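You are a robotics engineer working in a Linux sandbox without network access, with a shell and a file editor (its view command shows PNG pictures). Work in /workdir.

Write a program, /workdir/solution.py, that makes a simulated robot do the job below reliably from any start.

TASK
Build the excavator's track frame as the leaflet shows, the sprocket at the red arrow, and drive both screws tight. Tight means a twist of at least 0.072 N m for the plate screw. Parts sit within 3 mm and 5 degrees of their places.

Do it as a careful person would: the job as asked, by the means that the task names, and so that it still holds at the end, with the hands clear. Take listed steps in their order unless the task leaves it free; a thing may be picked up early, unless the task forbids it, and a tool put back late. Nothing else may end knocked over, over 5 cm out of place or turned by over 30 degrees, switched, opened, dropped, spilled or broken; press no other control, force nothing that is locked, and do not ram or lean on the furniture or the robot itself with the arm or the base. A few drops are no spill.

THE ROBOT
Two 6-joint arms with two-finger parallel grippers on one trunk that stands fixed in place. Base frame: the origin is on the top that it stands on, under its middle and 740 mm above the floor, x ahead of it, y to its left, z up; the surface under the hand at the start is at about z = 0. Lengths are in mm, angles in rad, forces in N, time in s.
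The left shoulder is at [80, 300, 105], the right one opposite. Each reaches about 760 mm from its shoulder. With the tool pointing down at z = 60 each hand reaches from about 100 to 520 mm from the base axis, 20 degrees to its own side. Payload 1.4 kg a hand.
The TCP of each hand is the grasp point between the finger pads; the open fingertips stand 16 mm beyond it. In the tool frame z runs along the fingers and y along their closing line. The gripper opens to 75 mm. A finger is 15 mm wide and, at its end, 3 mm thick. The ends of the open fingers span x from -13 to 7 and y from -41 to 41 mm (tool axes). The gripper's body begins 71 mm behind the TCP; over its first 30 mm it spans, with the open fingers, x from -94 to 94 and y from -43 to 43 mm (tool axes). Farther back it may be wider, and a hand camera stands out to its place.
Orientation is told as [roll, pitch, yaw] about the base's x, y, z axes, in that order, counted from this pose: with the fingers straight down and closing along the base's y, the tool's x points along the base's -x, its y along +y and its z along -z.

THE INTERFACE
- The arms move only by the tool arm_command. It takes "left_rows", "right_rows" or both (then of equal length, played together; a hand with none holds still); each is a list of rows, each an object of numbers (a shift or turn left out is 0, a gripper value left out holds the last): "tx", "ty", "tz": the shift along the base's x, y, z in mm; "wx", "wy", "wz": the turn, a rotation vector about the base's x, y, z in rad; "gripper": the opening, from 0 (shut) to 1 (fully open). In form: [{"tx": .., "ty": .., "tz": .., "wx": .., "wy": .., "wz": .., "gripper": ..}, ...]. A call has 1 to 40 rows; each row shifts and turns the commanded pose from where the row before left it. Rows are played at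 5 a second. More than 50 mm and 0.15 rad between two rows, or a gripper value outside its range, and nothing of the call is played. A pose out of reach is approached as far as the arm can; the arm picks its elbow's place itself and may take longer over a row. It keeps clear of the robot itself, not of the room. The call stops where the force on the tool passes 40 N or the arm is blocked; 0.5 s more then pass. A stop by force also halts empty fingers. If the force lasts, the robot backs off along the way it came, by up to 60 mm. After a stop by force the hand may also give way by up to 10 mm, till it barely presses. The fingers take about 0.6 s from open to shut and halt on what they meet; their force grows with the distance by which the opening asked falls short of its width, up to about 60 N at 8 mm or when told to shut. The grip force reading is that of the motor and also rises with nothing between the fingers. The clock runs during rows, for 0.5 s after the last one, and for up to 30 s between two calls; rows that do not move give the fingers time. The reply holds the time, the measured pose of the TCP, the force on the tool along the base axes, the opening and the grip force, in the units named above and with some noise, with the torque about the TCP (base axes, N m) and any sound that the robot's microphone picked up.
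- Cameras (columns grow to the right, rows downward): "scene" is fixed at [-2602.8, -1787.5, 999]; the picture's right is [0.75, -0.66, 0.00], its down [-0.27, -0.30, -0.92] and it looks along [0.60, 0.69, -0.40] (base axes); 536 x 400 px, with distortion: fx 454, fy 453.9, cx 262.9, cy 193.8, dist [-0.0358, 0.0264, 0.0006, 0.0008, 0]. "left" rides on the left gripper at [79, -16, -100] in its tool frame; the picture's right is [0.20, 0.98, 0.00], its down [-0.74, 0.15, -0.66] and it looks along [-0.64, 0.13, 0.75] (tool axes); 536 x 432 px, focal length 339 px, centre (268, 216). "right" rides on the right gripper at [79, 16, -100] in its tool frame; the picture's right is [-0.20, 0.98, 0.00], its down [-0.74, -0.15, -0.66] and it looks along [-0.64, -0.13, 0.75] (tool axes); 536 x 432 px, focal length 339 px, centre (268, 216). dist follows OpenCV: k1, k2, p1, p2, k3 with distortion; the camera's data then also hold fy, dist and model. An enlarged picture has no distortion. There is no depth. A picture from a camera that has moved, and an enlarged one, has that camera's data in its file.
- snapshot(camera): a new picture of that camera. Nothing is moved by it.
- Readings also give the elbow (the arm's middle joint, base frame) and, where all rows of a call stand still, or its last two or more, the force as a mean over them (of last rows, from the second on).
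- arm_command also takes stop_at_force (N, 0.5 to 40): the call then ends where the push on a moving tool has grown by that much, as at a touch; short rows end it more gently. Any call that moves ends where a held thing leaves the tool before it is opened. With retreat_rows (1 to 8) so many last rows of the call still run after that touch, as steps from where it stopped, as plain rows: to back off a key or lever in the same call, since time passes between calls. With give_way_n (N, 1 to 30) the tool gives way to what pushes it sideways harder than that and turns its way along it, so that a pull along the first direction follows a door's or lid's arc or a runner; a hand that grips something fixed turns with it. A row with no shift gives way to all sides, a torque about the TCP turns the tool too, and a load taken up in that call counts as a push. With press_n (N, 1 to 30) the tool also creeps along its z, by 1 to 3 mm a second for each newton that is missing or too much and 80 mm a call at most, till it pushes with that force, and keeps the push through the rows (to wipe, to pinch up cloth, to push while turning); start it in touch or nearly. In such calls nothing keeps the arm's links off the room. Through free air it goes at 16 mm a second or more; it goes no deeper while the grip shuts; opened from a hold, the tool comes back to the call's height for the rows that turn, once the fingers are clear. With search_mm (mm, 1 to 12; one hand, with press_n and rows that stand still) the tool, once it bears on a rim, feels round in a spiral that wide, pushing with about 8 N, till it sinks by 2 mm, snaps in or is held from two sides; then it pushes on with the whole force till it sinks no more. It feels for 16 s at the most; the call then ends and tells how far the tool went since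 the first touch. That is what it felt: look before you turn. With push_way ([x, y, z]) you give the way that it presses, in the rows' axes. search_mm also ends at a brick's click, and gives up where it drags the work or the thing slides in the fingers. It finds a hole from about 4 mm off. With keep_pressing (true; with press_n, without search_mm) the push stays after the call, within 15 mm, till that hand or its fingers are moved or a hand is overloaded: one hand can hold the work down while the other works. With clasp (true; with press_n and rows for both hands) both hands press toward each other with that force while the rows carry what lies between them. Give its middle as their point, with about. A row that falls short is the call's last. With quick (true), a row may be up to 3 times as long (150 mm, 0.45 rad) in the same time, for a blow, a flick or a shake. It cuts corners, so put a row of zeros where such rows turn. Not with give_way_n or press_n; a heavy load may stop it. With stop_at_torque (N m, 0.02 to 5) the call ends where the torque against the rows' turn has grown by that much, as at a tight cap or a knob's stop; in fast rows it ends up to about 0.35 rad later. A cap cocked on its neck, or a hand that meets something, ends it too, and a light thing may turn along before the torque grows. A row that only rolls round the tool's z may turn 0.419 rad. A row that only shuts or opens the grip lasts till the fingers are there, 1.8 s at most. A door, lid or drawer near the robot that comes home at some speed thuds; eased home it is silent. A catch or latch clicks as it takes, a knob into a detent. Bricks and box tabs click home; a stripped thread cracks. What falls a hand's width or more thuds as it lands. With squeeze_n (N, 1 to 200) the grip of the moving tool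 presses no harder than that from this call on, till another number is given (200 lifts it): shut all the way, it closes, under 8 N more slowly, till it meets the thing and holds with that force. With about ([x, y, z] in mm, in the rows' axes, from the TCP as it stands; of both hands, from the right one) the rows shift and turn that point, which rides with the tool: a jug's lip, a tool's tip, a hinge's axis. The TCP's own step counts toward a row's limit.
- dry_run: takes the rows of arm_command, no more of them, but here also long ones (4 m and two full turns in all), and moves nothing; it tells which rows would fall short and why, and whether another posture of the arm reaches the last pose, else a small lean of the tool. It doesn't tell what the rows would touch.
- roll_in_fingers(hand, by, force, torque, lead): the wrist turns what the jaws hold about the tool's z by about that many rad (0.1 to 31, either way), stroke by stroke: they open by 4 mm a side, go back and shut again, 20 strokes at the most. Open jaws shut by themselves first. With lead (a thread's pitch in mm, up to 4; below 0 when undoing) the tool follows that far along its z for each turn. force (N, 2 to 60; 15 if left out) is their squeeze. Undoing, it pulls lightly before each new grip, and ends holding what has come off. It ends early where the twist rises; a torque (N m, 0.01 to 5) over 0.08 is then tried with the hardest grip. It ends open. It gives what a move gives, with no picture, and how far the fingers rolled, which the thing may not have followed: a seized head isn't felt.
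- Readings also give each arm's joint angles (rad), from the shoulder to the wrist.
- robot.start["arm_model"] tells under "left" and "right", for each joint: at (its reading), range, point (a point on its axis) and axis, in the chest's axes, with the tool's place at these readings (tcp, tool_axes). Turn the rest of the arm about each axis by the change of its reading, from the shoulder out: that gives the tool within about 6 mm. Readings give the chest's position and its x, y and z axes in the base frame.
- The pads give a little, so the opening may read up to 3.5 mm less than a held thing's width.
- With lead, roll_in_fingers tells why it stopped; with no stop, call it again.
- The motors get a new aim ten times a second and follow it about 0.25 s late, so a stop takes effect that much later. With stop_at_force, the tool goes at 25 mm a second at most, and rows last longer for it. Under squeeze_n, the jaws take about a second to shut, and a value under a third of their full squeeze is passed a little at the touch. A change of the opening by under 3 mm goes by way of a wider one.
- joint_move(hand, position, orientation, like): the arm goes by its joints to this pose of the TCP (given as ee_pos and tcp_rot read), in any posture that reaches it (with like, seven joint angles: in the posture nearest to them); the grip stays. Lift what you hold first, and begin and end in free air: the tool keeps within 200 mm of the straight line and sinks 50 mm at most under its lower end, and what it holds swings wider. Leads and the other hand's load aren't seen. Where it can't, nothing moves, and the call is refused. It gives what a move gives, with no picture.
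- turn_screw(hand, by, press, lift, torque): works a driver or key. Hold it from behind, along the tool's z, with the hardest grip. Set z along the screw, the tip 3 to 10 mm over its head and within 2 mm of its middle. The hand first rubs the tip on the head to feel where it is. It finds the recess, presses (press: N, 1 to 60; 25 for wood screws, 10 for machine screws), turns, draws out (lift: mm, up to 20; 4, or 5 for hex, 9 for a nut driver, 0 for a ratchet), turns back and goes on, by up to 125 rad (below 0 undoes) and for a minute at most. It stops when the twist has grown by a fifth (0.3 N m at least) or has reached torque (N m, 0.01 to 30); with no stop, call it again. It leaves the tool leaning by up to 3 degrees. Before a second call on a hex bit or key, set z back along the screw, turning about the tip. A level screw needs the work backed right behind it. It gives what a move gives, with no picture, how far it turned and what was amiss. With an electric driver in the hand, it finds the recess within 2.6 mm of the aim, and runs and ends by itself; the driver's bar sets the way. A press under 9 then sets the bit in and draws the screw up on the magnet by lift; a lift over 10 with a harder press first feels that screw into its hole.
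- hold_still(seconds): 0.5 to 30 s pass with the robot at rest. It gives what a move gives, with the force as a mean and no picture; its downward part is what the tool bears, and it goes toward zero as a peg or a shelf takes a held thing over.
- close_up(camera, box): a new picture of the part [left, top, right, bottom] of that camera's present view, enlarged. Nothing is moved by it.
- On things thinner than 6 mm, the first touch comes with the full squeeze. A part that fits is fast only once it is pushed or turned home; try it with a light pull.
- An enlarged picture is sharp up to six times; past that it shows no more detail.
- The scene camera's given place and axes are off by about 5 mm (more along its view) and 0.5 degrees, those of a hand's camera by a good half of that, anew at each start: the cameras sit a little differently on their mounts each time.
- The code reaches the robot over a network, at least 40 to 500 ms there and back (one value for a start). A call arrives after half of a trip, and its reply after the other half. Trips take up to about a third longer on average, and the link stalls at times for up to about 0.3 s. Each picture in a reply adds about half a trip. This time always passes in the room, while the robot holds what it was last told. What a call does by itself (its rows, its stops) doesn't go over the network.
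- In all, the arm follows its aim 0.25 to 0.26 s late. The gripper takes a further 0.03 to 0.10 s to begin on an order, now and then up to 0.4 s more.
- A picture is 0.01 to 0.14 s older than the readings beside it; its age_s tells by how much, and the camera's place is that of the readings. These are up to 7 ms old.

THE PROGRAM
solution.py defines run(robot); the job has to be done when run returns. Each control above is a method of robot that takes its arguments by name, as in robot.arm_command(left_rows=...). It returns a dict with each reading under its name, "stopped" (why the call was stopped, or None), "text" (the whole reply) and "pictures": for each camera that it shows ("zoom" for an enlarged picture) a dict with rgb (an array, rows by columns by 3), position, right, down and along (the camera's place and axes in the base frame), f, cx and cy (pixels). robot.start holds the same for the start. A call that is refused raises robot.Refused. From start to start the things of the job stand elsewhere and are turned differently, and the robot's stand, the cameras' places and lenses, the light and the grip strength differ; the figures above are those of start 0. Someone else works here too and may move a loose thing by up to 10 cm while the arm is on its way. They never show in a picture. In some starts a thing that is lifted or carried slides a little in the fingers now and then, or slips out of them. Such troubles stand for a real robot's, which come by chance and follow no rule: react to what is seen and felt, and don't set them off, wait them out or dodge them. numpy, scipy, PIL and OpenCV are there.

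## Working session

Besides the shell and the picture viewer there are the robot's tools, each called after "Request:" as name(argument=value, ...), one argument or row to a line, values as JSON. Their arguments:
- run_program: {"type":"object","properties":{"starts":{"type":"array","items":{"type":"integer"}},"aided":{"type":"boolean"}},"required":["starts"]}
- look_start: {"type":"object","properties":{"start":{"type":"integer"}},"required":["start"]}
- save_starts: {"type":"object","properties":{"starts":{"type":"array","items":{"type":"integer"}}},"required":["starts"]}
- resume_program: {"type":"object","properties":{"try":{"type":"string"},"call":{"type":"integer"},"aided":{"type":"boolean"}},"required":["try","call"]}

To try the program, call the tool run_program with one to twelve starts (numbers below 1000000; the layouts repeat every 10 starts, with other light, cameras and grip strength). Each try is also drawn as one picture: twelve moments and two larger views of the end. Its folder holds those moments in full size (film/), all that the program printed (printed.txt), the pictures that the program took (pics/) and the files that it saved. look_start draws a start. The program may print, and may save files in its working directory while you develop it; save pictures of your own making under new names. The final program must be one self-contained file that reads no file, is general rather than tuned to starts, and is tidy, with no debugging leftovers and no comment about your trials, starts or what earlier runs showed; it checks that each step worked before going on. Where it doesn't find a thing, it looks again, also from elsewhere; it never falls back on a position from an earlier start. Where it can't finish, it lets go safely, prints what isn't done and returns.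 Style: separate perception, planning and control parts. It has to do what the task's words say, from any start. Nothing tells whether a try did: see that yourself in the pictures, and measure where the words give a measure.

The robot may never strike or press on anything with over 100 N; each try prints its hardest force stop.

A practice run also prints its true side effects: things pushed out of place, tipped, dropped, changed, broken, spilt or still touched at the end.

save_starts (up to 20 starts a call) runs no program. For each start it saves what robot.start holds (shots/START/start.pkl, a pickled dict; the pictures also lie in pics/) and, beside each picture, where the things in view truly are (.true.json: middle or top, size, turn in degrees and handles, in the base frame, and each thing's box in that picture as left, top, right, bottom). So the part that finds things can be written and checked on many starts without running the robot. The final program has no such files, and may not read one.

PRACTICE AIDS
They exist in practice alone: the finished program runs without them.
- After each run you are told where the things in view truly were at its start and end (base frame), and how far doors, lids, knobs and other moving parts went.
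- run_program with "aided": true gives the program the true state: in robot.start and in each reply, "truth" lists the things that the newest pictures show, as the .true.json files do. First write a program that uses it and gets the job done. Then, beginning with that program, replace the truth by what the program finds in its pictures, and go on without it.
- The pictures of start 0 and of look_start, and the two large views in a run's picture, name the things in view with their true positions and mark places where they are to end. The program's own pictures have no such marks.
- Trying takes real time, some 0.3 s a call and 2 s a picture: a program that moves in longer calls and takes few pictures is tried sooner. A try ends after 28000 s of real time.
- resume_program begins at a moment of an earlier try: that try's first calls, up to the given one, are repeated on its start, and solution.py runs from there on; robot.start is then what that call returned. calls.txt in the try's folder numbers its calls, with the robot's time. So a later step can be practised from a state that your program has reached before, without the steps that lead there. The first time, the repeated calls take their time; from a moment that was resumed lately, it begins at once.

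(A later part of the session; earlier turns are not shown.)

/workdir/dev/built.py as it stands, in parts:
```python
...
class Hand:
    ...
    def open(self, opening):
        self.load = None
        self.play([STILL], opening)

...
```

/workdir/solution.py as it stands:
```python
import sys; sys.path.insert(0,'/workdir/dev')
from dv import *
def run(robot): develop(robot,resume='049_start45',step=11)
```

```bash
cd /workdir/dev; cat ../src/e_scene.py; python build.py; awk '{ if (length($0)>120) print NR": "length($0) }' built.py | wc -l; awk '{ if (length($0)>130) print NR": "length($0) }' built.py; python -m pyflakes built.py 2>&1 | head
```

```text
from d_fit import *
# ======================================================================================================
# Perception: what stands on the table
# ======================================================================================================

WORK_MIDDLE = np.array([150.0, -150.0, 0.0])
MAP_CELL = 4.0
MAP = np.dstack([*np.meshgrid(np.arange(-300, 900, MAP_CELL), np.arange(-900, 900, MAP_CELL)), np.zeros((450, 300))])


def disc(diameter):
    size = int(diameter) // 2 * 2 + 1
    return cv2.getStructuringElement(cv2.MORPH_ELLIPSE, (size, size))


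def morph(mask, operation, diameter):
    return cv2.morphologyEx(mask.astype(np.uint8), operation, disc(diameter)) > 0


def log_colours(rgb):
    """Per pixel the logarithms of green, of red over green and of blue over green."""
    logs = np.log(cv2.GaussianBlur(rgb.astype(np.float32), (0, 0), 1.0) + 6)
    return np.dstack([logs[..., 1], logs[..., 0] - logs[..., 1], logs[..., 2] - logs[..., 1]])


def sample(view, image, points):
    """The image's values where the view shows these points; zero outside of it."""
    pixels = view.pixels(points).astype(np.float32)
    values = cv2.remap(image.astype(np.float32), pixels.reshape(-1, pixels.shape[-2], 2), None, cv2.INTER_NEAREST)
    return values.reshape(pixels.shape[:-1] + image.shape[2:])


def covered(view, hulls, margin=0):
    """The pixels that these convex sets of points cover, and those up to margin pixels around them."""
    mask = np.zeros(view.rgb.shape[:2], np.uint8)
    for points in hulls:
        ahead = points[(points - view.eye) @ view.camera[:3, 2] > 20]
        if len(ahead) > 2:
            cv2.fillConvexPoly(mask, cv2.convexHull(view.pixels(ahead).round().astype(np.int32)), 1)
    return morph(mask, cv2.MORPH_DILATE, 2 * margin + 1)


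def behind_gripper(view):
    return covered(view, [apply(view.tool, solid.corners) for solid in view.gripper], view.f / 60)


class TableColour:
    """The green of the table's top as one camera shows it."""

    def __init__(self, views):
        colours = np.vstack([log_colours(view.rgb)[~behind_gripper(view) & (view.rgb.max(2) < 250)][::7] for view in views])
        colours = colours[(colours[:, 1] + colours[:, 2] / 2 < 0) & (colours[:, 0] > np.median(colours[:, 0]) - 0.4)]
        counts, reds, blues = np.histogram2d(colours[:, 1], colours[:, 2], np.arange(-0.8, 0.6, 0.02))
        row, column = np.unravel_index(cv2.GaussianBlur(counts, (0, 0), 1).argmax(), counts.shape)
        self.green = np.median(colours[np.linalg.norm(colours[:, 1:] - (reds[row], blues[column]), axis=1) < 0.05], 0)

    def relative(self, view):
        return log_colours(view.rgb) - self.green

    def table(self, view):
        light, red, blue = self.relative(view).transpose(2, 0, 1)
        washed_out = (view.rgb[..., 1] > 250) & (view.rgb[..., 2] > 200) & (self.green[0] > np.log(215))
        return (np.hypot(red, blue) < 0.09) & (light > -0.7) | washed_out

    def wooden(self, view):
        _, red, blue = self.relative(view).transpose(2, 0, 1)
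        return (red > 0.15) & (blue < -0.12)

    def pale(self, view):
        """Paper, and the floor beyond the table's edge."""
        light, red, blue = self.relative(view).transpose(2, 0, 1)
        return (light > -0.25) & (red - blue < 0.4)


def find_sheets(view, colour):
    """Frame and side plate, found by their red arrows: (shape, fit) for each that the view shows."""
    relative, table, open_view = colour.relative(view), colour.table(view), ~behind_gripper(view)
    red = relative[..., 1] > np.where(relative[..., 2] > -0.25, 0.45, 0.7)
    _, _, stats, centres = cv2.connectedComponentsWithStats(red.astype(np.uint8))
    inner, outer = sheet_rim(6) * (0.92, 0.7, 1), sheet_rim(6) * (1.1, 1.4, 1)
    found = []
    for area, centre in zip(stats[1:, cv2.CC_STAT_AREA], centres[1:]):
        area *= (norm(view.on_level(centre, 0) - view.eye) / view.f) ** 2
        if not 100 < area < 700:
            continue
        around = view.on_level(centre, 0) + circle_edge(0, 0, 0, 16, 12)[:, :3]
        yellow = np.median(sample(view, relative[..., 1] - relative[..., 2], around)) > 0.22
        shape, level, face = (PLATE, REST_LEVEL, PLATE_THICKNESS) if yellow else (FRAME, 0.0, SHEET)
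        arrow = view.on_level(centre, level + face) - face * UP
        places = [flat_pose(*arrow[:2], yaw, level) @ pose((*-ARROW.mean(0), 0)) for yaw in np.radians(np.arange(0, 360, 3))]
        votes = np.where(table, 1.0, -1.0) * open_view
        inside, outside = (sample(view, votes, np.array([apply(place, ring) for place in places])).mean(1)
                           for ring in (inner, outer))
        best = np.argmax(outside - inside)
        if outside[best] > 0.15 and inside[best] < -0.4:
            fit = fit_sheet_freely(view, shape, places[best])
            if fit.share > 0.6 and fit.count > 80:
                found.append((shape, fit))
    return found


def bulky(mask, scale):
    """What of a mask (scale: mm a pixel) belongs to things far larger than the loose parts."""
    inner = cv2.distanceTransform(mask.astype(np.uint8), cv2.DIST_L2, 3) * scale > 36
    return mask & (cv2.distanceTransform((~inner).astype(np.uint8), cv2.DIST_L2, 3) * scale < 56)


@dataclass
class Overview:
    """A picture from high above the table, with its camera's table colour and the robot's parts that stand in it."""
    view: View
    colour: TableColour
    robot: list

    def open_to_view(self):
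        return ~behind_gripper(self.view) & ~covered(self.view, self.robot, 3)

    def odd_pixels(self, sheets):
        """What differs from the bare table around it, and belongs neither to these hulls nor to anything bulky."""
        view, scale = self.view, self.view.eye[2] / self.view.f
        known = covered(view, sheets, 3 / scale) | ~self.open_to_view()
        table = self.colour.table(view)
        weight = (morph(table, cv2.MORPH_ERODE, 4 / scale) & ~known).astype(np.float32)
        weighted = np.dstack([view.lab * weight[..., None], weight])
        ground = cv2.GaussianBlur(weighted, (0, 0), 5 / scale) + 0.02 * cv2.blur(weighted, (int(80 / scale),) * 2)
        odd = np.linalg.norm(view.lab - ground[..., :3] / (ground[..., 3:] + 1e-6), axis=2) > 9
        large = morph(bulky(~morph(table, cv2.MORPH_OPEN, 5 / scale) & ~known, scale), cv2.MORPH_DILATE, 6 / scale)
        return morph(odd, cv2.MORPH_CLOSE, 4 / scale) & ~known & ~large


def thickest_spot(view, odd):
    """The middle of the thickest patch of odd pixels and that patch, or None where only specks are left."""
    scale = view.eye[2] / view.f
    depth = cv2.distanceTransform(odd.astype(np.uint8), cv2.DIST_L2, 3) * scale
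    row, column = np.unravel_index(depth.argmax(), depth.shape)
    if depth[row, column] < 1.7:
        return None
    rows, columns = np.indices(odd.shape)
    labels = cv2.connectedComponents(odd.astype(np.uint8))[1]
    patch = (labels == labels[row, column]) & (np.hypot(rows - row, columns - column) * scale < 45)
    return np.array([columns[patch].mean(), rows[patch].mean()]), patch


def fit_part(view, shape, pixel, reach, lying=False, level=0.0):
    """The best pose of a part that stands or lies within reach (mm) of what the view shows at that pixel."""
    rest = shifted(shape.lying if lying else pose(), level * UP)
    middle = apply(rest, UP * shape.height / 2)
    guess = shifted(rest, view.on_level(pixel, middle[2]) - middle)
    return fit_lying([view], shape, guess, reach, np.radians(np.arange(0, 360, 12)) if lying else shape.turns)


def identify(view, colour, pixel, reach, sheets):
    """The part that an enlarged picture shows near that pixel, on the table or in the screw block; or None."""
    table, bare = colour.table(view), ~behind_gripper(view) & ~covered(view, sheets)
    found = {}
    for shape, lying in [(shape, False) for shape in PARTS] + [(shape, True) for shape in PARTS if shape.rests_on]:
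        fit = fit_part(view, shape, pixel, reach, lying)
        hull, scale = Thing(shape, fit.pose).hull, norm(fit.pose[:3, 3] - view.eye) / view.f
        sight = view.in_sight(hull).mean()
        if fit.share < 0.62 or fit.count < 25 or fit.least_share < 0.42 or lying and (fit.least_share < 0.5 or sight < 0.6):
            continue
        around = covered(view, [hull], 5 / scale) & ~covered(view, [hull], 1.5 / scale) & bare
        if (table & around).sum() > (0.6 if lying and fit.least_share < 0.66 else 0.35) * around.sum():
            place = fit.pose
        elif shape is SCREW and not lying and (colour.pale(view) & around).sum() < 0.3 * around.sum():
            place = fit_part(view, shape, view.pixels(hull.mean(0)), 4, level=BLOCK_LEVEL).pose
        else:
            continue
        found[Thing(shape, place, sight * fit.share)] = fit.count * fit.share ** 2
    return max(found, key=found.get, default=None)


class TableMap:
    """Where the table has been seen bare, where the air has been seen through at a screwdriver's height, and the rest."""

    def __init__(self):
        self.bare, self.airy = np.zeros((2, *MAP.shape[:2]), bool)
        self.times_seen, self.times_pale = np.zeros((2, *MAP.shape[:2]))

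    def add(self, overview):
        view, colour, clear = overview.view, overview.colour, overview.open_to_view()
        table = colour.table(view)
        self.bare |= sample(view, clear & morph(table, cv2.MORPH_OPEN, view.f / 100), MAP) > 0
        low = morph(clear & morph(table | colour.wooden(view), cv2.MORPH_CLOSE, view.f / 80), cv2.MORPH_ERODE, view.f / 40)
        self.airy |= sample(view, low, np.array([MAP + level * UP for level in (115, 140, 165)])).any(0)
        self.times_seen += sample(view, clear, MAP)
        self.times_pale += sample(view, clear & colour.pale(view), MAP)

    @staticmethod
    def at(cells, points):
        index = ((np.asarray(points)[..., :2] - MAP[0, 0, :2]) / MAP_CELL).round().astype(int)
        index = np.clip(index, 0, np.array(cells.shape[::-1]) - 1)
        return cells[index[..., 1], index[..., 0]]

    def clutter(self, known):
        """Upright columns (x, y, radius, top) that fill what stands on the table apart from the known hulls.

        Small things are low; bulky ones are as tall as the tool block or its drivers or, if pale, slope like the leaflet.
        """
        free = np.zeros(self.bare.shape, np.uint8)
        for hull in known:
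            cv2.fillConvexPoly(free, cv2.convexHull(((hull - MAP[0, 0])[:, :2] / MAP_CELL).round().astype(np.int32)), 1)
        free = self.bare | morph(free, cv2.MORPH_DILATE, 24 / MAP_CELL)
        unseen, paleness = self.times_seen == 0, self.times_pale / np.maximum(self.times_seen, 1)
        taken = morph(~unseen & ~free, cv2.MORPH_OPEN, 3)
        pale = cv2.blur(paleness * taken, (21, 21)) > 0.3 * cv2.blur(1.0 * taken, (21, 21))
        tall, sloping = bulky(taken, MAP_CELL) & ~pale, bulky(taken | unseen, MAP_CELL) & taken & pale
        drivers = tall & morph(tall & ~self.airy, cv2.MORPH_DILATE, 3)
        points = MAP[::3, ::3][(taken | unseen)[::3, ::3]]
        toward_robot = points[:, None] - unit(points - WORK_MIDDLE)[:, None] * np.arange(0, 200, MAP_CELL)[:, None]
        behind_edge = np.cumsum(self.at(free, toward_robot), axis=1) == 0
        on_slope = (self.at(sloping, toward_robot) & behind_edge).any(1) & ~behind_edge[:, -1]
        tops = np.select([self.at(drivers, points), self.at(tall, points), on_slope, self.at(taken & ~sloping, points)],
                         [230, 72, 1.4 * MAP_CELL * behind_edge.sum(1), 19])
        return np.column_stack([points[:, :2], np.full(len(points), 8.0), tops])[tops > 0]
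35
1825: 133
2012: 131
python3.13: No module named pyflakes
```

```bash
cd /workdir/dev; awk '{ if (length($0)>120) print FILENAME":"FNR": "$0 }' ../src/*.py; python - <<'E'
import ast,re,collections
s=open('built.py').read(); t=ast.parse(s)
words=collections.Counter(re.findall(r'[A-Za-z_]\w*',s))
for n in ast.walk(t):
    if isinstance(n,(ast.FunctionDef,ast.ClassDef)) and words[n.name]<2: print('unused',n.name)
    if isinstance(n,ast.Name) and isinstance(n.ctx,ast.Store) and words[n.id]<2: print('unused name',n.id,n.lineno)
    if isinstance(n,ast.Attribute) and isinstance(n.ctx,ast.Store) and words[n.attr]<2: print('unused attr',n.attr,n.lineno)
for f in ast.walk(t):
    if isinstance(f,ast.FunctionDef):
        loads={n.id for n in ast.walk(f) if isinstance(n,ast.Name) and isinstance(n.ctx,ast.Load)}
        for n in ast.walk(f):
            if isinstance(n,ast.Name) and isinstance(n.ctx,ast.Store) and n.id not in loads and n.id!='_': print('local unused',f.name,n.id)
        for a in f.args.args:
            if a.arg not in loads and a.arg!='self': print('arg unused',f.name,a.arg)
print([l for l in s.splitlines() if 'print(' in l or '#' in l and '====' not in l])
E
```

```text
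../src/b_shapes.py:173:     return np.vstack([line_edge(a, b, int(norm(b - a) / spacing) + 1)[:, :3] for a, b in zip(corners, np.roll(corners, -1, 0))])
../src/b_shapes.py:194:         self.parts = [Cylinder(seat.shape.radius, seat.level, seat.level + seat.shape.height, *seat.at) for seat in seats]
../src/b_shapes.py:244:     """Where on the frame a part belongs, and the levels of the pin's top and of the tightest place that it goes over."""
../src/b_shapes.py:284:          + [Seat(shape, at, SHEET + FLANGE, AXLE_TOP, SHEET + BUSH.height) for shape, at in zip((SPROCKET, IDLER), AXLES)]
../src/c_arm.py:91:         return self.errors[self.OFFSET] + self.errors[self.GIVE] * posture.torques + self.errors[self.SLACK] * posture.leans
../src/d_fit.py:213:         fit = refine([view], shape, found, spread, others, (5, 3.5, 2.5, 1.5, 1, 0.8), pose(found[:3, 3], swung[:3, :3]))
../src/e_scene.py:51:         colours = np.vstack([log_colours(view.rgb)[~behind_gripper(view) & (view.rgb.max(2) < 250)][::7] for view in views])
../src/e_scene.py:90:         places = [flat_pose(*arrow[:2], yaw, level) @ pose((*-ARROW.mean(0), 0)) for yaw in np.radians(np.arange(0, 360, 3))]
../src/e_scene.py:160:         if fit.share < 0.62 or fit.count < 25 or fit.least_share < 0.42 or lying and (fit.least_share < 0.5 or sight < 0.6):
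../src/e_scene.py:174:     """Where the table has been seen bare, where the air has been seen through at a screwdriver's height, and the rest."""
../src/e_scene.py:184:         low = morph(clear & morph(table | colour.wooden(view), cv2.MORPH_CLOSE, view.f / 80), cv2.MORPH_ERODE, view.f / 40)
../src/e_scene.py:198:         Small things are low; bulky ones are as tall as the tool block or its drivers or, if pale, slope like the leaflet.
../src/f_plan.py:104:     """How far (mm) the tool may stray before the robot stops it for its own body's sake; it is asked where that is near."""
../src/f_plan.py:134:              for first, second, end in ((FOLDED, TUCKED, goal), (TUCKED, FOLDED, start)) for q in (end, np.r_[1.0, end[1:]])]
../src/f_plan.py:150:     """A pose and opening of the tool at a thing, the joint readings above and at it, its gap to others, and its merit."""
../src/f_plan.py:242:     """The best grasp that picks a part up, or None; at a fallen part a positive tilt swings the tips toward its foot."""
../src/f_plan.py:324:     return sorted((way for way in ways if tightest(way) > min(3, tightest(0) - 1) and room(way) > room(0) + 15), key=room)[-14:]
../src/f_plan.py:341:     return next((shove for shove in shoves if all(keeps_clear(arm, end.postures) for end in (shove.pick, shove.put))), None)
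../src/g_hand.py:108:         """For each of these readings of the tool, whether the robot would fall short of it when it takes them in turn."""
../src/g_hand.py:114:         return np.isin(1 + np.arange(len(readings)), [int(row) for row in re.findall(r"\d+", listed[1] if listed else "")])
../src/g_hand.py:121:         """The most of LEEWAYS by which the robot lets the tool stray between these joint readings; 0 if it won't go there."""
../src/g_hand.py:125:         rings = [[shifted(middle, radius * heading(angle)) for middle in middles for angle in np.radians([0, 90, 180, 270])]
../src/g_hand.py:253:         return self.view_of(dict(tiles[0][0], rgb=np.vstack([np.hstack([tile["rgb"] for tile in row]) for row in tiles])))
../src/h_bench.py:67:             columns += [(*apply(self.frame.pose, (pin.x, pin.y, 0))[:2], pin.radius, pin.top + 1) for pin in self.frame.shape.solids]
../src/h_bench.py:71:             columns += [(x, y, 10, z + PLATE_THICKNESS) for x, y, z in apply(self.plate.pose, sheet_rim(12) * (0.93, 0.64, 1))]
../src/h_bench.py:105:         return np.vstack([self.bench.columns(without, plate), arm] + [ARM_BASE + (*each.arm.base, 0) for each in self.hands])
../src/h_bench.py:187:         for thing in [Thing(ARM_FOOT, pose(hand.arm.base)) for hand in self.hands] + bench.sheets[-1:] * bool(bench.filled):
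../src/h_bench.py:205:             if there.any() and clear[there].all() and view.in_picture(view.pixels(thing.hull)).all() and not odd[there].any():
../src/h_bench.py:214:                 thing = identify(close, overview.colour, close.pixels(odd_point), 8 + 0.6 * scale * patch.sum() ** 0.5, sheets)
../src/h_bench.py:222:         """Looks over the table until all parts of these shapes that are still needed are known, beginning near that point."""
../src/h_bench.py:226:         for hand in sorted(self.hands, key=lambda hand: near is not None and (hand not in self.ready, hand.arm.radius(near))):
../src/h_bench.py:254:             guess = search(view, sheet.shape, levelled(sheet.pose, level), 115, np.radians(np.arange(-40, 41, 2.5)), level=True)[0]
../src/i_job.py:145:                     best = best_of([best, Route(hand, thing, way, rating(way.merit, route.merit) - RELAY_COST, Mode.RELAY)])
../src/i_job.py:175:         """The best route for one of these parts, or None; the second arm is called in where the first has no fair one."""
../src/i_job.py:412:         """Lays the side plate over all pins, arrow over arrow; the frame is sighted past it, from both sides if there is room."""
arg unused edges eye
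['# Geometry', '# The known shapes: the edges that a camera sees of each, and the solids with which it hides other things', "# In the leaflet's order; the first axle is the one at the red arrow.", '# The arm model', '# Perception: fitting the known shapes to pictures', '# Perception: what stands on the table', '# Planning: room for the arm, its ways, its grasps and the places to look from', '# Control: one hand', '# Control: getting about over the bench and keeping track of what stands on it', '# Control: picking parts up and getting them to where they belong', '# The job', '                print(f"Setback in {name}: {setback}")', '    print("Not done: " + "; ".join(undone) + "." if undone else "The track frame is built and both screws are tight.")']
```

```bash
cd /workdir/dev; cat ../src/d_fit.py | head -230; ls /workdir/pics | head -30
```

```text
from b_shapes import *
from c_arm import *
# ======================================================================================================
# Perception: fitting the known shapes to pictures
# ======================================================================================================

PICTURE_SIZE = np.array([536, 432])
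SIDES_OF_EDGES = np.radians(np.arange(0, 180, 22.5))


class View:
    """A picture from a hand's camera, with what is needed to tell where that camera really was."""

    def __init__(self, picture, arm, q, opening):
        self.rgb = picture["rgb"]
        self.f = picture["f"]
        self.centre = np.array([picture["cx"], picture["cy"]]) - 0.5
        self.arm, self.opening = arm, opening
        self.posture = arm.posture(q)
        self.reading = read_camera(picture) @ inverse(arm.given_mount)
        lab = cv2.cvtColor(self.rgb.astype(np.float32) / 255, cv2.COLOR_RGB2Lab) * np.float32([1, 1.3, 1.3])
        self.lab = cv2.GaussianBlur(lab, (0, 0), 0.7)
        self.gripper = gripper_solids(round(opening))
        self.update()

    def update(self):
        """Places the camera by the arm's present calibration."""
        self.tool = self.arm.real(self.posture, self.reading)
        self.camera = self.tool @ self.arm.camera_on_tool
        self.eye = self.camera[:3, 3]

    def pixels(self, points):
        local = (np.asarray(points, float) - self.eye) @ self.camera[:3, :3]
        return local[..., :2] / np.maximum(local[..., 2:], 1.0) * self.f + self.centre

    def rays(self, pixels):
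        flat = (np.asarray(pixels, float) - self.centre) / self.f
        return unit(np.concatenate([flat, np.ones_like(flat[..., :1])], -1) @ self.camera[:3, :3].T)

    def on_level(self, pixels, z):
        rays = self.rays(pixels)
        return self.eye + rays * (z - self.eye[2]) / np.minimum(rays[..., 2:], -1e-3)

    def in_picture(self, pixels, border=3):
        return np.all((pixels > border) & (pixels < np.array(self.rgb.shape[1::-1]) - 1 - border), -1)

    def in_sight(self, points, others=(), margin=0.7):
        """Which points lie in the picture, hidden neither by the gripper nor by the other (shape, pose) things."""
        seen = self.in_picture(self.pixels(points))
        for solids, place in [(self.gripper, self.tool)] + [(shape.solids, place) for shape, place in others]:
            back = inverse(place)
            seen &= unhidden(apply(back, points), apply(back, self.eye), solids, margin)
        return seen

    def outline(self, shape, place, others=()):
        """The shape's edge points as seen here: their places in the room and the picture, and their normals."""
        edges = shape.edges(apply(inverse(place), self.eye))
        points, tangents = apply(place, edges[:, :3]), edges[:, 3:] @ place[:3, :3].T
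        if shape is not FINGERTIPS:
            seen = self.in_sight(points, others)
            points, tangents = points[seen], tangents[seen]
        pixels = self.pixels(points)
        return points, pixels, unit(self.pixels(points + 0.1 * tangents) - pixels)[:, ::-1] * (1, -1)

    def edge_peaks(self, pixels, normals, reach):
        """Along each normal: the offsets of the colour steps, and their strengths."""
        offsets = np.arange(-reach - 2, reach + 3)
        tangents = normals[:, ::-1] * (1, -1)
        grid = (pixels[:, None, None] + normals[:, None, None] * offsets[:, None, None]
                + tangents[:, None, None] * np.array([-1.3, 0, 1.3])[:, None])
        colours = cv2.remap(self.lab, grid.reshape(len(pixels), -1, 2).astype(np.float32), None, cv2.INTER_LINEAR,
                            borderMode=cv2.BORDER_REPLICATE).reshape(len(pixels), len(offsets), 3, 3).mean(2)
        slope = np.linalg.norm(colours[:, 2:] - colours[:, :-2], axis=2) / 2
        before, at, after = slope[:, :-2], slope[:, 1:-1], slope[:, 2:]
        peak = (at >= before) & (at > after) & (at > 0.6)
        between = (before - after) / np.minimum(2 * (before - 2 * at + after), -1e-9)
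        return offsets[2:-2] + np.where(peak, between, 0), np.where(peak, at, 0)

    @cached_property
    def edge_field(self):
        """Edge strength and direction at each pixel, as the two parts of a doubled angle."""
        lab = cv2.GaussianBlur(self.lab, (0, 0), 0.8)
        gx, gy = cv2.Sobel(lab, -1, 1, 0) / 8, cv2.Sobel(lab, -1, 0, 1) / 8
        xx, yy, xy = (gx * gx).sum(2), (gy * gy).sum(2), (gx * gy).sum(2)
        gain = 1 / (xx + yy + 1.5 ** 2)
        return [cv2.GaussianBlur(part * gain, (0, 0), 1.0) for part in (xx - yy, 2 * xy)]

    def match(self, pixels, normals, reach):
        """How well these edge points meet the picture's edges at each shift of up to reach pixels."""
        size = 2 * reach + 1
        pixels = pixels.round().astype(int)
        corner = pixels.min(0)
        span = pixels.max(0) - corner + 1
        total = np.zeros((size, size), np.float32)
        weights = (normals[:, 0] ** 2 - normals[:, 1] ** 2, 2 * normals[:, 0] * normals[:, 1])
        for part, weight in zip(self.edge_field, weights):
            kernel = np.zeros(span[::-1], np.float32)
            np.add.at(kernel, tuple((pixels - corner).T[::-1]), weight)
            window = cv2.warpAffine(part, np.float32([[1, 0, reach - corner[0]], [0, 1, reach - corner[1]]]),
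                                    tuple(int(n) for n in span + size - 1), flags=cv2.INTER_NEAREST)
            total += cv2.matchTemplate(window, kernel, cv2.TM_CCORR)
        return total / len(pixels)


@dataclass
class Fit:
    pose: np.ndarray
    share: float = 0.0
    count: int = 0
    information: np.ndarray = None
    least_share: float = 0.0

    @property
    def good(self):
        return self.share > 0.55 and self.count > 20


def search(view, shape, guess, reach, turns=(0.0,), scales=(1.0,), others=(), level=False):
    """The pose within reach (mm) of the guess at which the shape's edges best meet the picture's.

    The guess is swung about the camera, or with level it slides over the table; it is tried at each turn about
    the line of sight (the upright, with level) and at each scale.
    """
    points = view.outline(shape, guess, others)[0]
    if len(points) < 10:
        return guess, 0.0
    middle = points.mean(0)
    sight = middle - view.eye
    reach = int(np.ceil(reach * view.f / norm(sight)))
    best = (guess, -1.0)
    for angle, scale in itertools.product(turns, scales):
        centre = view.eye + sight / scale
        tried = shifted(turned_about(middle, turn((UP if level else unit(sight)) * angle)) @ guess, centre - middle)
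        points, pixels, normals = view.outline(shape, tried, others)
        if len(points) < 10:
            continue
        scores = view.match(pixels, normals, reach)
        row, column = np.unravel_index(scores.argmax(), scores.shape)
        if scores[row, column] > best[1]:
            pixel = view.pixels(centre) + (column - reach, row - reach)
            move = (pose(view.on_level(pixel, centre[2]) - centre) if level
                    else turned_about(view.eye, turn_between(unit(sight), view.rays(pixel))))
            best = (move @ tried, float(scores[row, column]))
    return best


def refine(views, shape, guess, spread, others=(), widths=(4, 2.5, 1.5, 1, 0.8), expected=None):
    """Draws the shape's edges onto those in the pictures.

    spread tells how far (shifts and turns along the room's axes) the pose may lie from the expected one.
    """
    expected = guess if expected is None else expected
    prior = np.diag(1 / np.square(spread)) if np.ndim(spread) == 1 else np.linalg.inv(spread)
    place = guess
    for width in widths:
        rows, misses, strengths, directions = [], [], [], []
        for view in views:
            points, pixels, normals = view.outline(shape, place, others)
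            if not len(points):
                continue
            offsets, strength = view.edge_peaks(pixels, normals, int(2.5 * width) + 1)
            liking = np.sqrt(np.minimum(strength, 10)) * np.exp(-offsets ** 2 / (2 * (1.5 * width) ** 2))
            chosen = np.arange(len(points)), liking.argmax(1)
            local = (points - view.eye) @ view.camera[:3, :3]
            pull = np.column_stack([normals, -(normals * local[:, :2]).sum(1) / local[:, 2]])
            pull = (pull * view.f / local[:, 2:]) @ view.camera[:3, :3].T
            rows.append(np.hstack([pull, np.cross(points - place[:3, 3], pull)]))
            misses.append(offsets[chosen])
            strengths.append(strength[chosen])
            directions.append(normals)
        if not rows:
            return Fit(guess, information=prior)
        jacobian, miss, strength = np.vstack(rows), np.concatenate(misses), np.concatenate(strengths)
        away, step = difference(place, expected), np.zeros(6)
        for _ in range(5):
            weight = np.minimum(strength, 3) / 3 / (1 + ((miss - jacobian @ step) / (0.7 * width + 0.3)) ** 2) ** 2
            information = jacobian.T @ (jacobian * weight[:, None])
            step = np.linalg.solve(information + prior, jacobian.T @ (weight * miss) - prior @ away)
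        place = nudged(place, step)
    met = (np.abs(miss - jacobian @ step) < 1.2) & (strength > 0)
    facing = (np.vstack(directions) @ [np.cos(SIDES_OF_EDGES), np.sin(SIDES_OF_EDGES)]) ** 4
    return Fit(place, float(met.mean()), int(met.sum()), information, float((met @ facing / (facing.sum(0) + 1)).min()))


def fit_sheet_freely(view, shape, guess, others=()):
    """The pose of the frame or the plate in a picture of an arm whose calibration can't be trusted yet."""
    spread = [20] * 3 + [0.1] * 3
    guess = search(view, shape, guess, 10 + 0.16 * norm(guess[:3, 3] - view.eye), np.radians(np.arange(-9, 10, 1.5)),
                   (0.9, 0.95, 1, 1.05, 1.1), others)[0]
    guess = refine([view], shape, guess, spread, others, (5, 3, 2, 1.2)).pose
    guess = search(view, shape, guess, 6, np.radians([-1, 0, 1]), (0.98, 1, 1.02), others)[0]
    return refine([view], shape, guess, spread, others, (3, 2, 1.2, 0.8, 0.8))


def fit_lying(views, shape, guess, reach, turns, others=()):
    """The pose of a thing that rests level near the guess, searched in the first picture and refined in all."""
    guess = search(views[0], shape, guess, reach, turns, others=others, level=True)[0]
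    return refine(views, shape, guess, [5, 5, 1.0, 0.006, 0.006, 0.1], others)


def fit_held(view, shape, guess, others=()):
    """The pose of a part between the fingers, where it may have slid or swung; a screw may also be cocked sideways."""
    ahead, across = view.tool[:3, 0], view.tool[:3, 1]
    cocks = (0, -0.2, 0.2) if shape is SCREW else (0,)
    spread = np.zeros((6, 6))
    spread[:3, :3] = 2.0 ** 2 * np.eye(3) - (2.0 ** 2 - (0.5 + 7 * max(cocks)) ** 2) * np.outer(across, across)
    spread[3:, 3:] = 0.02 ** 2 * np.eye(3) + sum(np.outer(axis, axis)
                                                 for axis in (0.04 * across, 0.4 * max(cocks) * ahead, guess[:3, 2]))
    best = None
    for swing, cock in itertools.product((0, -0.15, 0.15, -0.3, 0.3), cocks):
        swung = turned_about(apply(guess, UP * shape.height * 0.7), turn(across * swing + ahead * cock)) @ guess
        found = search(view, shape, swung, 5, others=others)[0]
        fit = refine([view], shape, found, spread, others, (5, 3.5, 2.5, 1.5, 1, 0.8), pose(found[:3, 3], swung[:3, :3]))
        if best is None or fit.share > best.share + 0.03 + 0.15 * abs(swing):
            best = fit
        if best.share > 0.8:
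            break
    return best


def fit_on_pin(view, shape, seat, heights, others=()):
    """The pose of a part on a pin or in a hole, where it may be stuck at about one of these heights over its seat."""
    fits = []
    for height in heights:
        guess = shifted(seat, height * UP)
        found = search(view, shape, guess, 2.5, shape.turns, others=others, level=True)[0]
        free = refine([view], shape, found, [1, 1, 3, 0.05, 0.05, 1], others).pose
        on_axis = pose(guess[:3, 3], found[:3, :3])
        fits.append(refine([view], shape, free, [0.4, 0.4, 3, 0.02, 0.02, 1], others, (1.2, 0.8, 0.8), on_axis))
        if fits[-1].share > 0.8:
a.png
b.png
m_left.png
m_right.png
m_scene.png
```

```bash
cd /workdir/dev; cat traced.py; cat dv.py; cat ed.py
```

```text
# one self-contained file: the program plus the tracing of dv.py
b=open('/workdir/dev/built.py').read(); d=open('/workdir/dev/dv.py').read()
d=d.replace("import sys; sys.path[:0]=['/workdir/src','/workdir/dev']","import sys").replace("LAY=pickle.load(open('/workdir/dev/layouts.pkl','rb'))","")
open('/workdir/solution.py','w').write(f'''import sys, types
for name, text in (("built", {b!r}), ("dv", {d!r})):
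    sys.modules[name] = types.ModuleType(name)
    exec(compile(text, name + ".py", "exec"), sys.modules[name].__dict__)
def run(robot):
    sys.modules["dv"].develop(robot)
''')
import sys; sys.path[:0]=['/workdir/src','/workdir/dev']
import built
from built import *
import pickle,time
np.set_printoptions(suppress=True,precision=2,linewidth=200)
LOG=[]; TRACE=[]
_view_of=Hand.view_of
def _vo(self,picture):
    v=_view_of(self,picture); LOG.append(dict(tag=sys._getframe(2).f_code.co_name,side=self.side,rgb=cv2.imencode('.png',v.rgb)[1],f=v.f,centre=v.centre,read_tool=v.reading,q=self.q.copy(),opening=v.opening,errors=self.arm.errors.copy(),mount=self.arm.mount,truth=getattr(self.robot,'truth',None),t=getattr(self,'time',0),load=self.load and (self.load.shape.name,self.load.pose.copy()))); print(f'[{len(LOG)-1}]',end=''); return v
Hand.view_of=_vo
_take=Hand.take
def take(self,reply):
    extra=[l for l in reply['text'].split('\n') if not l.startswith(('left_','right_','chest','time')) and 'joints allow' not in l and 'stops so far' not in l and 'of its own' not in l and l!='taken']
    if extra or reply['stopped']: print('  !',self.side,reply['time'],reply['stopped'],extra)
    self.time=reply['time']; self.F=np.array(reply[self.side+'_contact_force']); self.G=reply[self.side+'_grasp_force']
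    return _take(self,reply)
Hand.take=take
class Spy:
    def __init__(s,robot): s._r=robot; s.start=robot.start; s.Refused=robot.Refused; s.truth=robot.start.get('truth'); s.n=0
    def __getattr__(s,k):
        f=getattr(s._r,k)
        def g(**kw):
            o=f(**kw); s.n+=1
            if o.get('truth'): s.truth=o['truth']
            return o
        return g
_play=Hand.play
def play(self,steps,opening=None,**o):
    a=self.tool
    try: return _play(self,steps,opening,**o)
    finally: TRACE.append(dict(by=sys._getframe(1).f_code.co_name,side=self.side,t=self.time,n=getattr(self.robot,'n',0),pic=len(LOG),cmd=np.sum(steps,0),did=difference(self.tool,a),tip=apply(self.tool,FINGERTIP),pt=apply(self.tool,self.point),F=self.F,G=self.G,tw=self.twist,op=self.opening,q=self.q,tool=self.tool))
Hand.play=play
def save(robot,**k): pickle.dump(dict(start=robot.start,pics=LOG,trace=TRACE,**k),open('log.pkl','wb'))
def true(robot,name,near=None):
    ts=[t for t in robot.truth if t['name']==name]
    if near is not None: ts.sort(key=lambda t:norm(np.array(t['centre'][:2])-near[:2]))
    return ts[0] if ts else None
def tpose(t): return flat_pose(t['centre'][0],t['centre'][1],np.radians(t['yaw']),t['foot_top_z'][0])
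def rgb_of(p): return p['rgb'] if p['rgb'].ndim==3 else cv2.imdecode(p['rgb'],1)
def view_of(d,k,arm=None):
    p=d['pics'][k]
    if arm is None:
        arm=ArmModel(d['start'],p['side']); arm.mount=p['mount']; arm.errors=p['errors']
    cam=p['read_tool']@arm.given_mount
    return View(dict(rgb=rgb_of(p),f=p['f'],cx=p['centre'][0]+.5,cy=p['centre'][1]+.5,position=cam[:3,3],right=cam[:3,0],down=cam[:3,1],along=cam[:3,2]),arm,p['q'],p['opening'])
def tipped(start,side):
    arm=ArmModel(start,side); arm.mount=camera_mount(View(start['pictures'][side],arm,read_joints(start,side),75)); return arm
def loadrun(r):
    import glob
    return pickle.load(open(glob.glob(f'/workdir/runs/{r}*/log.pkl')[0],'rb'))
def overlay(v,things,k=1,others=()):
    im=cv2.resize(v.rgb,None,fx=k,fy=k,interpolation=cv2.INTER_CUBIC)
    for (s,p),c in zip(things,itertools.cycle([(0,255,0),(255,0,255),(0,255,255),(255,60,0)])):
        for u in v.outline(s,p,others)[1]: cv2.circle(im,tuple(np.round((u+0.5)*k-0.5).astype(int)),0 if k<2 else 1,c,-1)
    return im
def true_columns(layout,skip=()):
    C=[(0,0,52,70),(0,0,25,900),(60,300,45,130),(60,-300,45,130)]
    for t in layout:
        if 'size' not in t or t['name'] in ('plate rest','track frame') or any(t is s for s in skip): continue
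        T=tpose(t); a,b,h=t['size']; top=t['foot_top_z'][1]
        if a<60: C.append((*t['centre'][:2],a/2*(1.3 if 'electric' in t['name'] else 1),top)); continue
        for x in np.arange(-a/2+8,a/2,16):
            for y in np.arange(-b/2+8,b/2,16):
                p=apply(T,(x,y,0)); C.append((p[0],p[1],10,min(top,(y+b/2+8)*1.4) if 'leaflet' in t['name'] else top))
    return np.array(C,float)
LAY=pickle.load(open('/workdir/dev/layouts.pkl','rb'))
SH={s.name:s for s in PARTS}
NAMED={**SH,'PLATE':PLATE,'FRAME':FRAME,**{f'seat{i}':s for i,s in enumerate(SEATS)}}
class _P(pickle.Pickler):
    def persistent_id(s,o):
        if isinstance(o,Spy): return 'robot'
        for k,v in NAMED.items():
            if o is v: return k
    def reducer_override(s,o):
        if isinstance(o,View): return _mkview,(o.__dict__.setdefault('_jpg',None) is None and o.__dict__.update(_jpg=cv2.imencode('.jpg',o.rgb,[1,93])[1]) or o._jpg,{k:v for k,v in o.__dict__.items() if k not in ('rgb','lab','edge_field','_jpg')})
        return NotImplemented
def _mkview(png,d):
    v=View.__new__(View); v.__dict__.update(d); v.rgb=cv2.imdecode(png,1); return v
def checkpoint(robot,J,name):
    with open(f'ck_{name}.pkl','wb') as f: _P(f).dump(J)
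def restore(robot,path):
    class U(pickle.Unpickler):
        def persistent_load(s,k): return robot if k=='robot' else NAMED[k]
    return U(open('/workdir/runs/'+path,'rb')).load()

# ---- tracing
def fmt(p): return f"{np.round(p[:3,3],1)} lean {np.degrees(lean_of(p)):.1f} yaw {np.degrees(yaw_of(p)):.1f}"
def wrapf(name,show):
    f=getattr(built,name)
    def g(*a,**k):
        r=f(*a,**k); m=show(r,*a,**k)
        if m: print('   ',name,m)
        return r
    setattr(built,name,g)
def wrapm(cls,name,show,before=None):
    f=getattr(cls,name)
    def g(self,*a,**k):
        if before: print(before(self,*a,**k))
        r=f(self,*a,**k); m=show and show(r,self,*a,**k)
        if m: print('   ',name,m)
        return r
    g.__name__=name; setattr(cls,name,g)
def show_route(r,*a):
    if not r: return 'none'
    t=r.transfer
    return f"{r.mode.name} {r.merit:.0f} {r.hand.side} {r.thing.middle.round()} lies {r.thing.lies} pick q {t.pick.postures[1].round(2)} yaw {np.degrees(hand_yaw(t.pick.tool)):.0f} gap {t.pick.gap:.0f} merit {t.pick.merit:.0f}+{t.put.merit:.0f} tilt {np.pi-lean_of(t.pick.tool):.2f} put q {t.put.postures[1].round(2)} gap {t.put.gap:.0f} at {t.put.tool[:3,3].round()}"
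def trace():
    sf=lambda r,shape: f"{shape.name} {fmt(r.pose)} share {r.share:.2f} n {r.count}"
    wrapf('fit_lying',lambda r,v,shape,*a,**k: sys._getframe(2).f_code.co_name!='fit_part' and sf(r,shape))
    wrapf('fit_held',lambda r,v,shape,g,*a,**k: f"{shape.name} moved {np.round(v.tool[:3,:3].T@(r.pose-g)[:3,3],1)} lean {np.degrees(lean_of(r.pose)):.1f} share {r.share:.2f} n {r.count}")
    wrapf('fit_on_pin',lambda r,v,shape,seat,*a,**k: f"{shape.name} off {np.round((r.pose-seat)[:3,3],1)} lean {np.degrees(lean_of(r.pose)):.1f} share {r.share:.2f} n {r.count}")
    wrapf('identify',lambda r,v,c,px,reach,sh: f"{r.shape.name} {fmt(r.pose)} ev {r.evidence:.2f}" if r else f"none at {v.on_level(px,10).round()}")
    wrapf('learn',lambda r,arm,s,u: f"{np.round(r,1)} {[fmt(t.pose) for t in u]} base {arm.errors[21:24].round(1)}")
    wrapf('plan_stroke',lambda r,*a: f"{r[0]-r[1]:.2f}")
    wrapf('plan_plate_hold',lambda r,*a: 'none' if r is None else f"{r[:3,3].round()} {np.degrees(np.pi-lean_of(r)):.0f}")
    wrapm(Handler,'route',show_route)
    wrapm(Handler,'shoving_route',show_route)
    wrapm(Hand,'lower',lambda r,h,tool,*a,**k: f"left {r:.1f} miss {h.miss(tool).round(1)} F {h.push}")
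    wrapm(Hand,'grip',lambda r,h,*a: sys._getframe(2).f_code.co_name!='drive_screw' and f"opening {h.opening}")
    wrapm(Hand,'twirl',lambda r,h,*a,**k: k and f"stop {r} twist {h.twist} opening {h.opening}")
    wrapm(Hand,"would_pass",lambda r,h,way: not r and f"no {len(way)} {np.round(way[-1],2).tolist()}")
    wrapm(Scout,'prepare',None,lambda s,h: f'  prepare {h.side}')
    wrapm(Scout,'find_again',lambda r,s,h,sheet: fmt(sheet.pose))
class Enough(Exception): pass
def develop(robot,resume=None,step=0,stop=None,strokes=None):
    robot=Spy(robot); t0=time.time(); trace()
    J=restore(robot,f'{resume}/ck_{step}.pkl') if resume else Builder(robot)
    if not hasattr(J.bench.map,'airy'):
        from t_carve import remake
        J.bench.map=remake(resume)[1]; J.bench.remap()
    steps=list(J.steps())[:stop]; persist=Builder.persist; k=STEP; k[0]=step
    def p(self,name,f):
        checkpoint(robot,self,k[0]); print(f"== {k[0]} {name} call {robot.n} sim {max(getattr(h,'time',0) for h in self.hands)} real {time.time()-t0:.0f}"); k[0]+=1
        cnt[0]=0; sys.stdout.flush()
        try: return persist(self,name,f)
        except Enough: self.hand.rise(); return True
    cnt=[0]; tw=Hand.twirl
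    def twirl(self,*a,**kw):
        r=tw(self,*a,**kw); cnt[0]+=not kw
        if strokes and cnt[0]>=strokes: raise Enough()
        return r
    Hand.twirl=twirl
    Builder.persist=p; Builder.steps=lambda self: steps[step:]
    try: undone=J.build()
    finally: save(robot)
    print('UNDONE',undone,'sim',max(h.time for h in J.hands),'real',round(time.time()-t0))
def layout_of(robot):
    t=[t for t in robot.start['truth'] if t['name'] in('track frame','side plate')]
    for k in range(10):
        if all(any(u['name']==v['name'] and norm(np.subtract(u['centre'],v['centre']))<3 for u in LAY[k] if 'centre' in u) for v in t): return k
def let_fall(h,why):
    print('  INJECTED DROP',why,h.load.shape.name,h.carried[:3,3].round())
    h.play([STILL],min(75,h.opening+16)); h.play([STILL],0); raise Setback('the held thing left the tool')
def inject(rise=(),over=()):
    """test faults: lets the load fall in these steps, at the top of the lift or over its place"""
    rise,over=list(rise),list(over); r0=Hand.rise; m0=Handler.measure_load
    def r(self,*a,**k):
        r0(self,*a,**k)
        if self.load and STEP[0]-1 in rise and sys._getframe(1).f_code.co_name in('pick','lift_plate'): rise.remove(STEP[0]-1); let_fall(self,'rise')
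    def m(self,hand,*a,**k):
        if STEP[0]-1 in over: over.remove(STEP[0]-1); let_fall(hand,'over')
        return m0(self,hand,*a,**k)
    Hand.rise=r; Handler.measure_load=m
STEP=[0]
def sub(f,a,b,n=1):
    f='/workdir/src/'+f
    s=open(f).read(); assert s.count(a)>=1,(f,a); assert n!=1 or s.count(a)==1,(f,a,s.count(a)); open(f,'w').write(s.replace(a,b))
```

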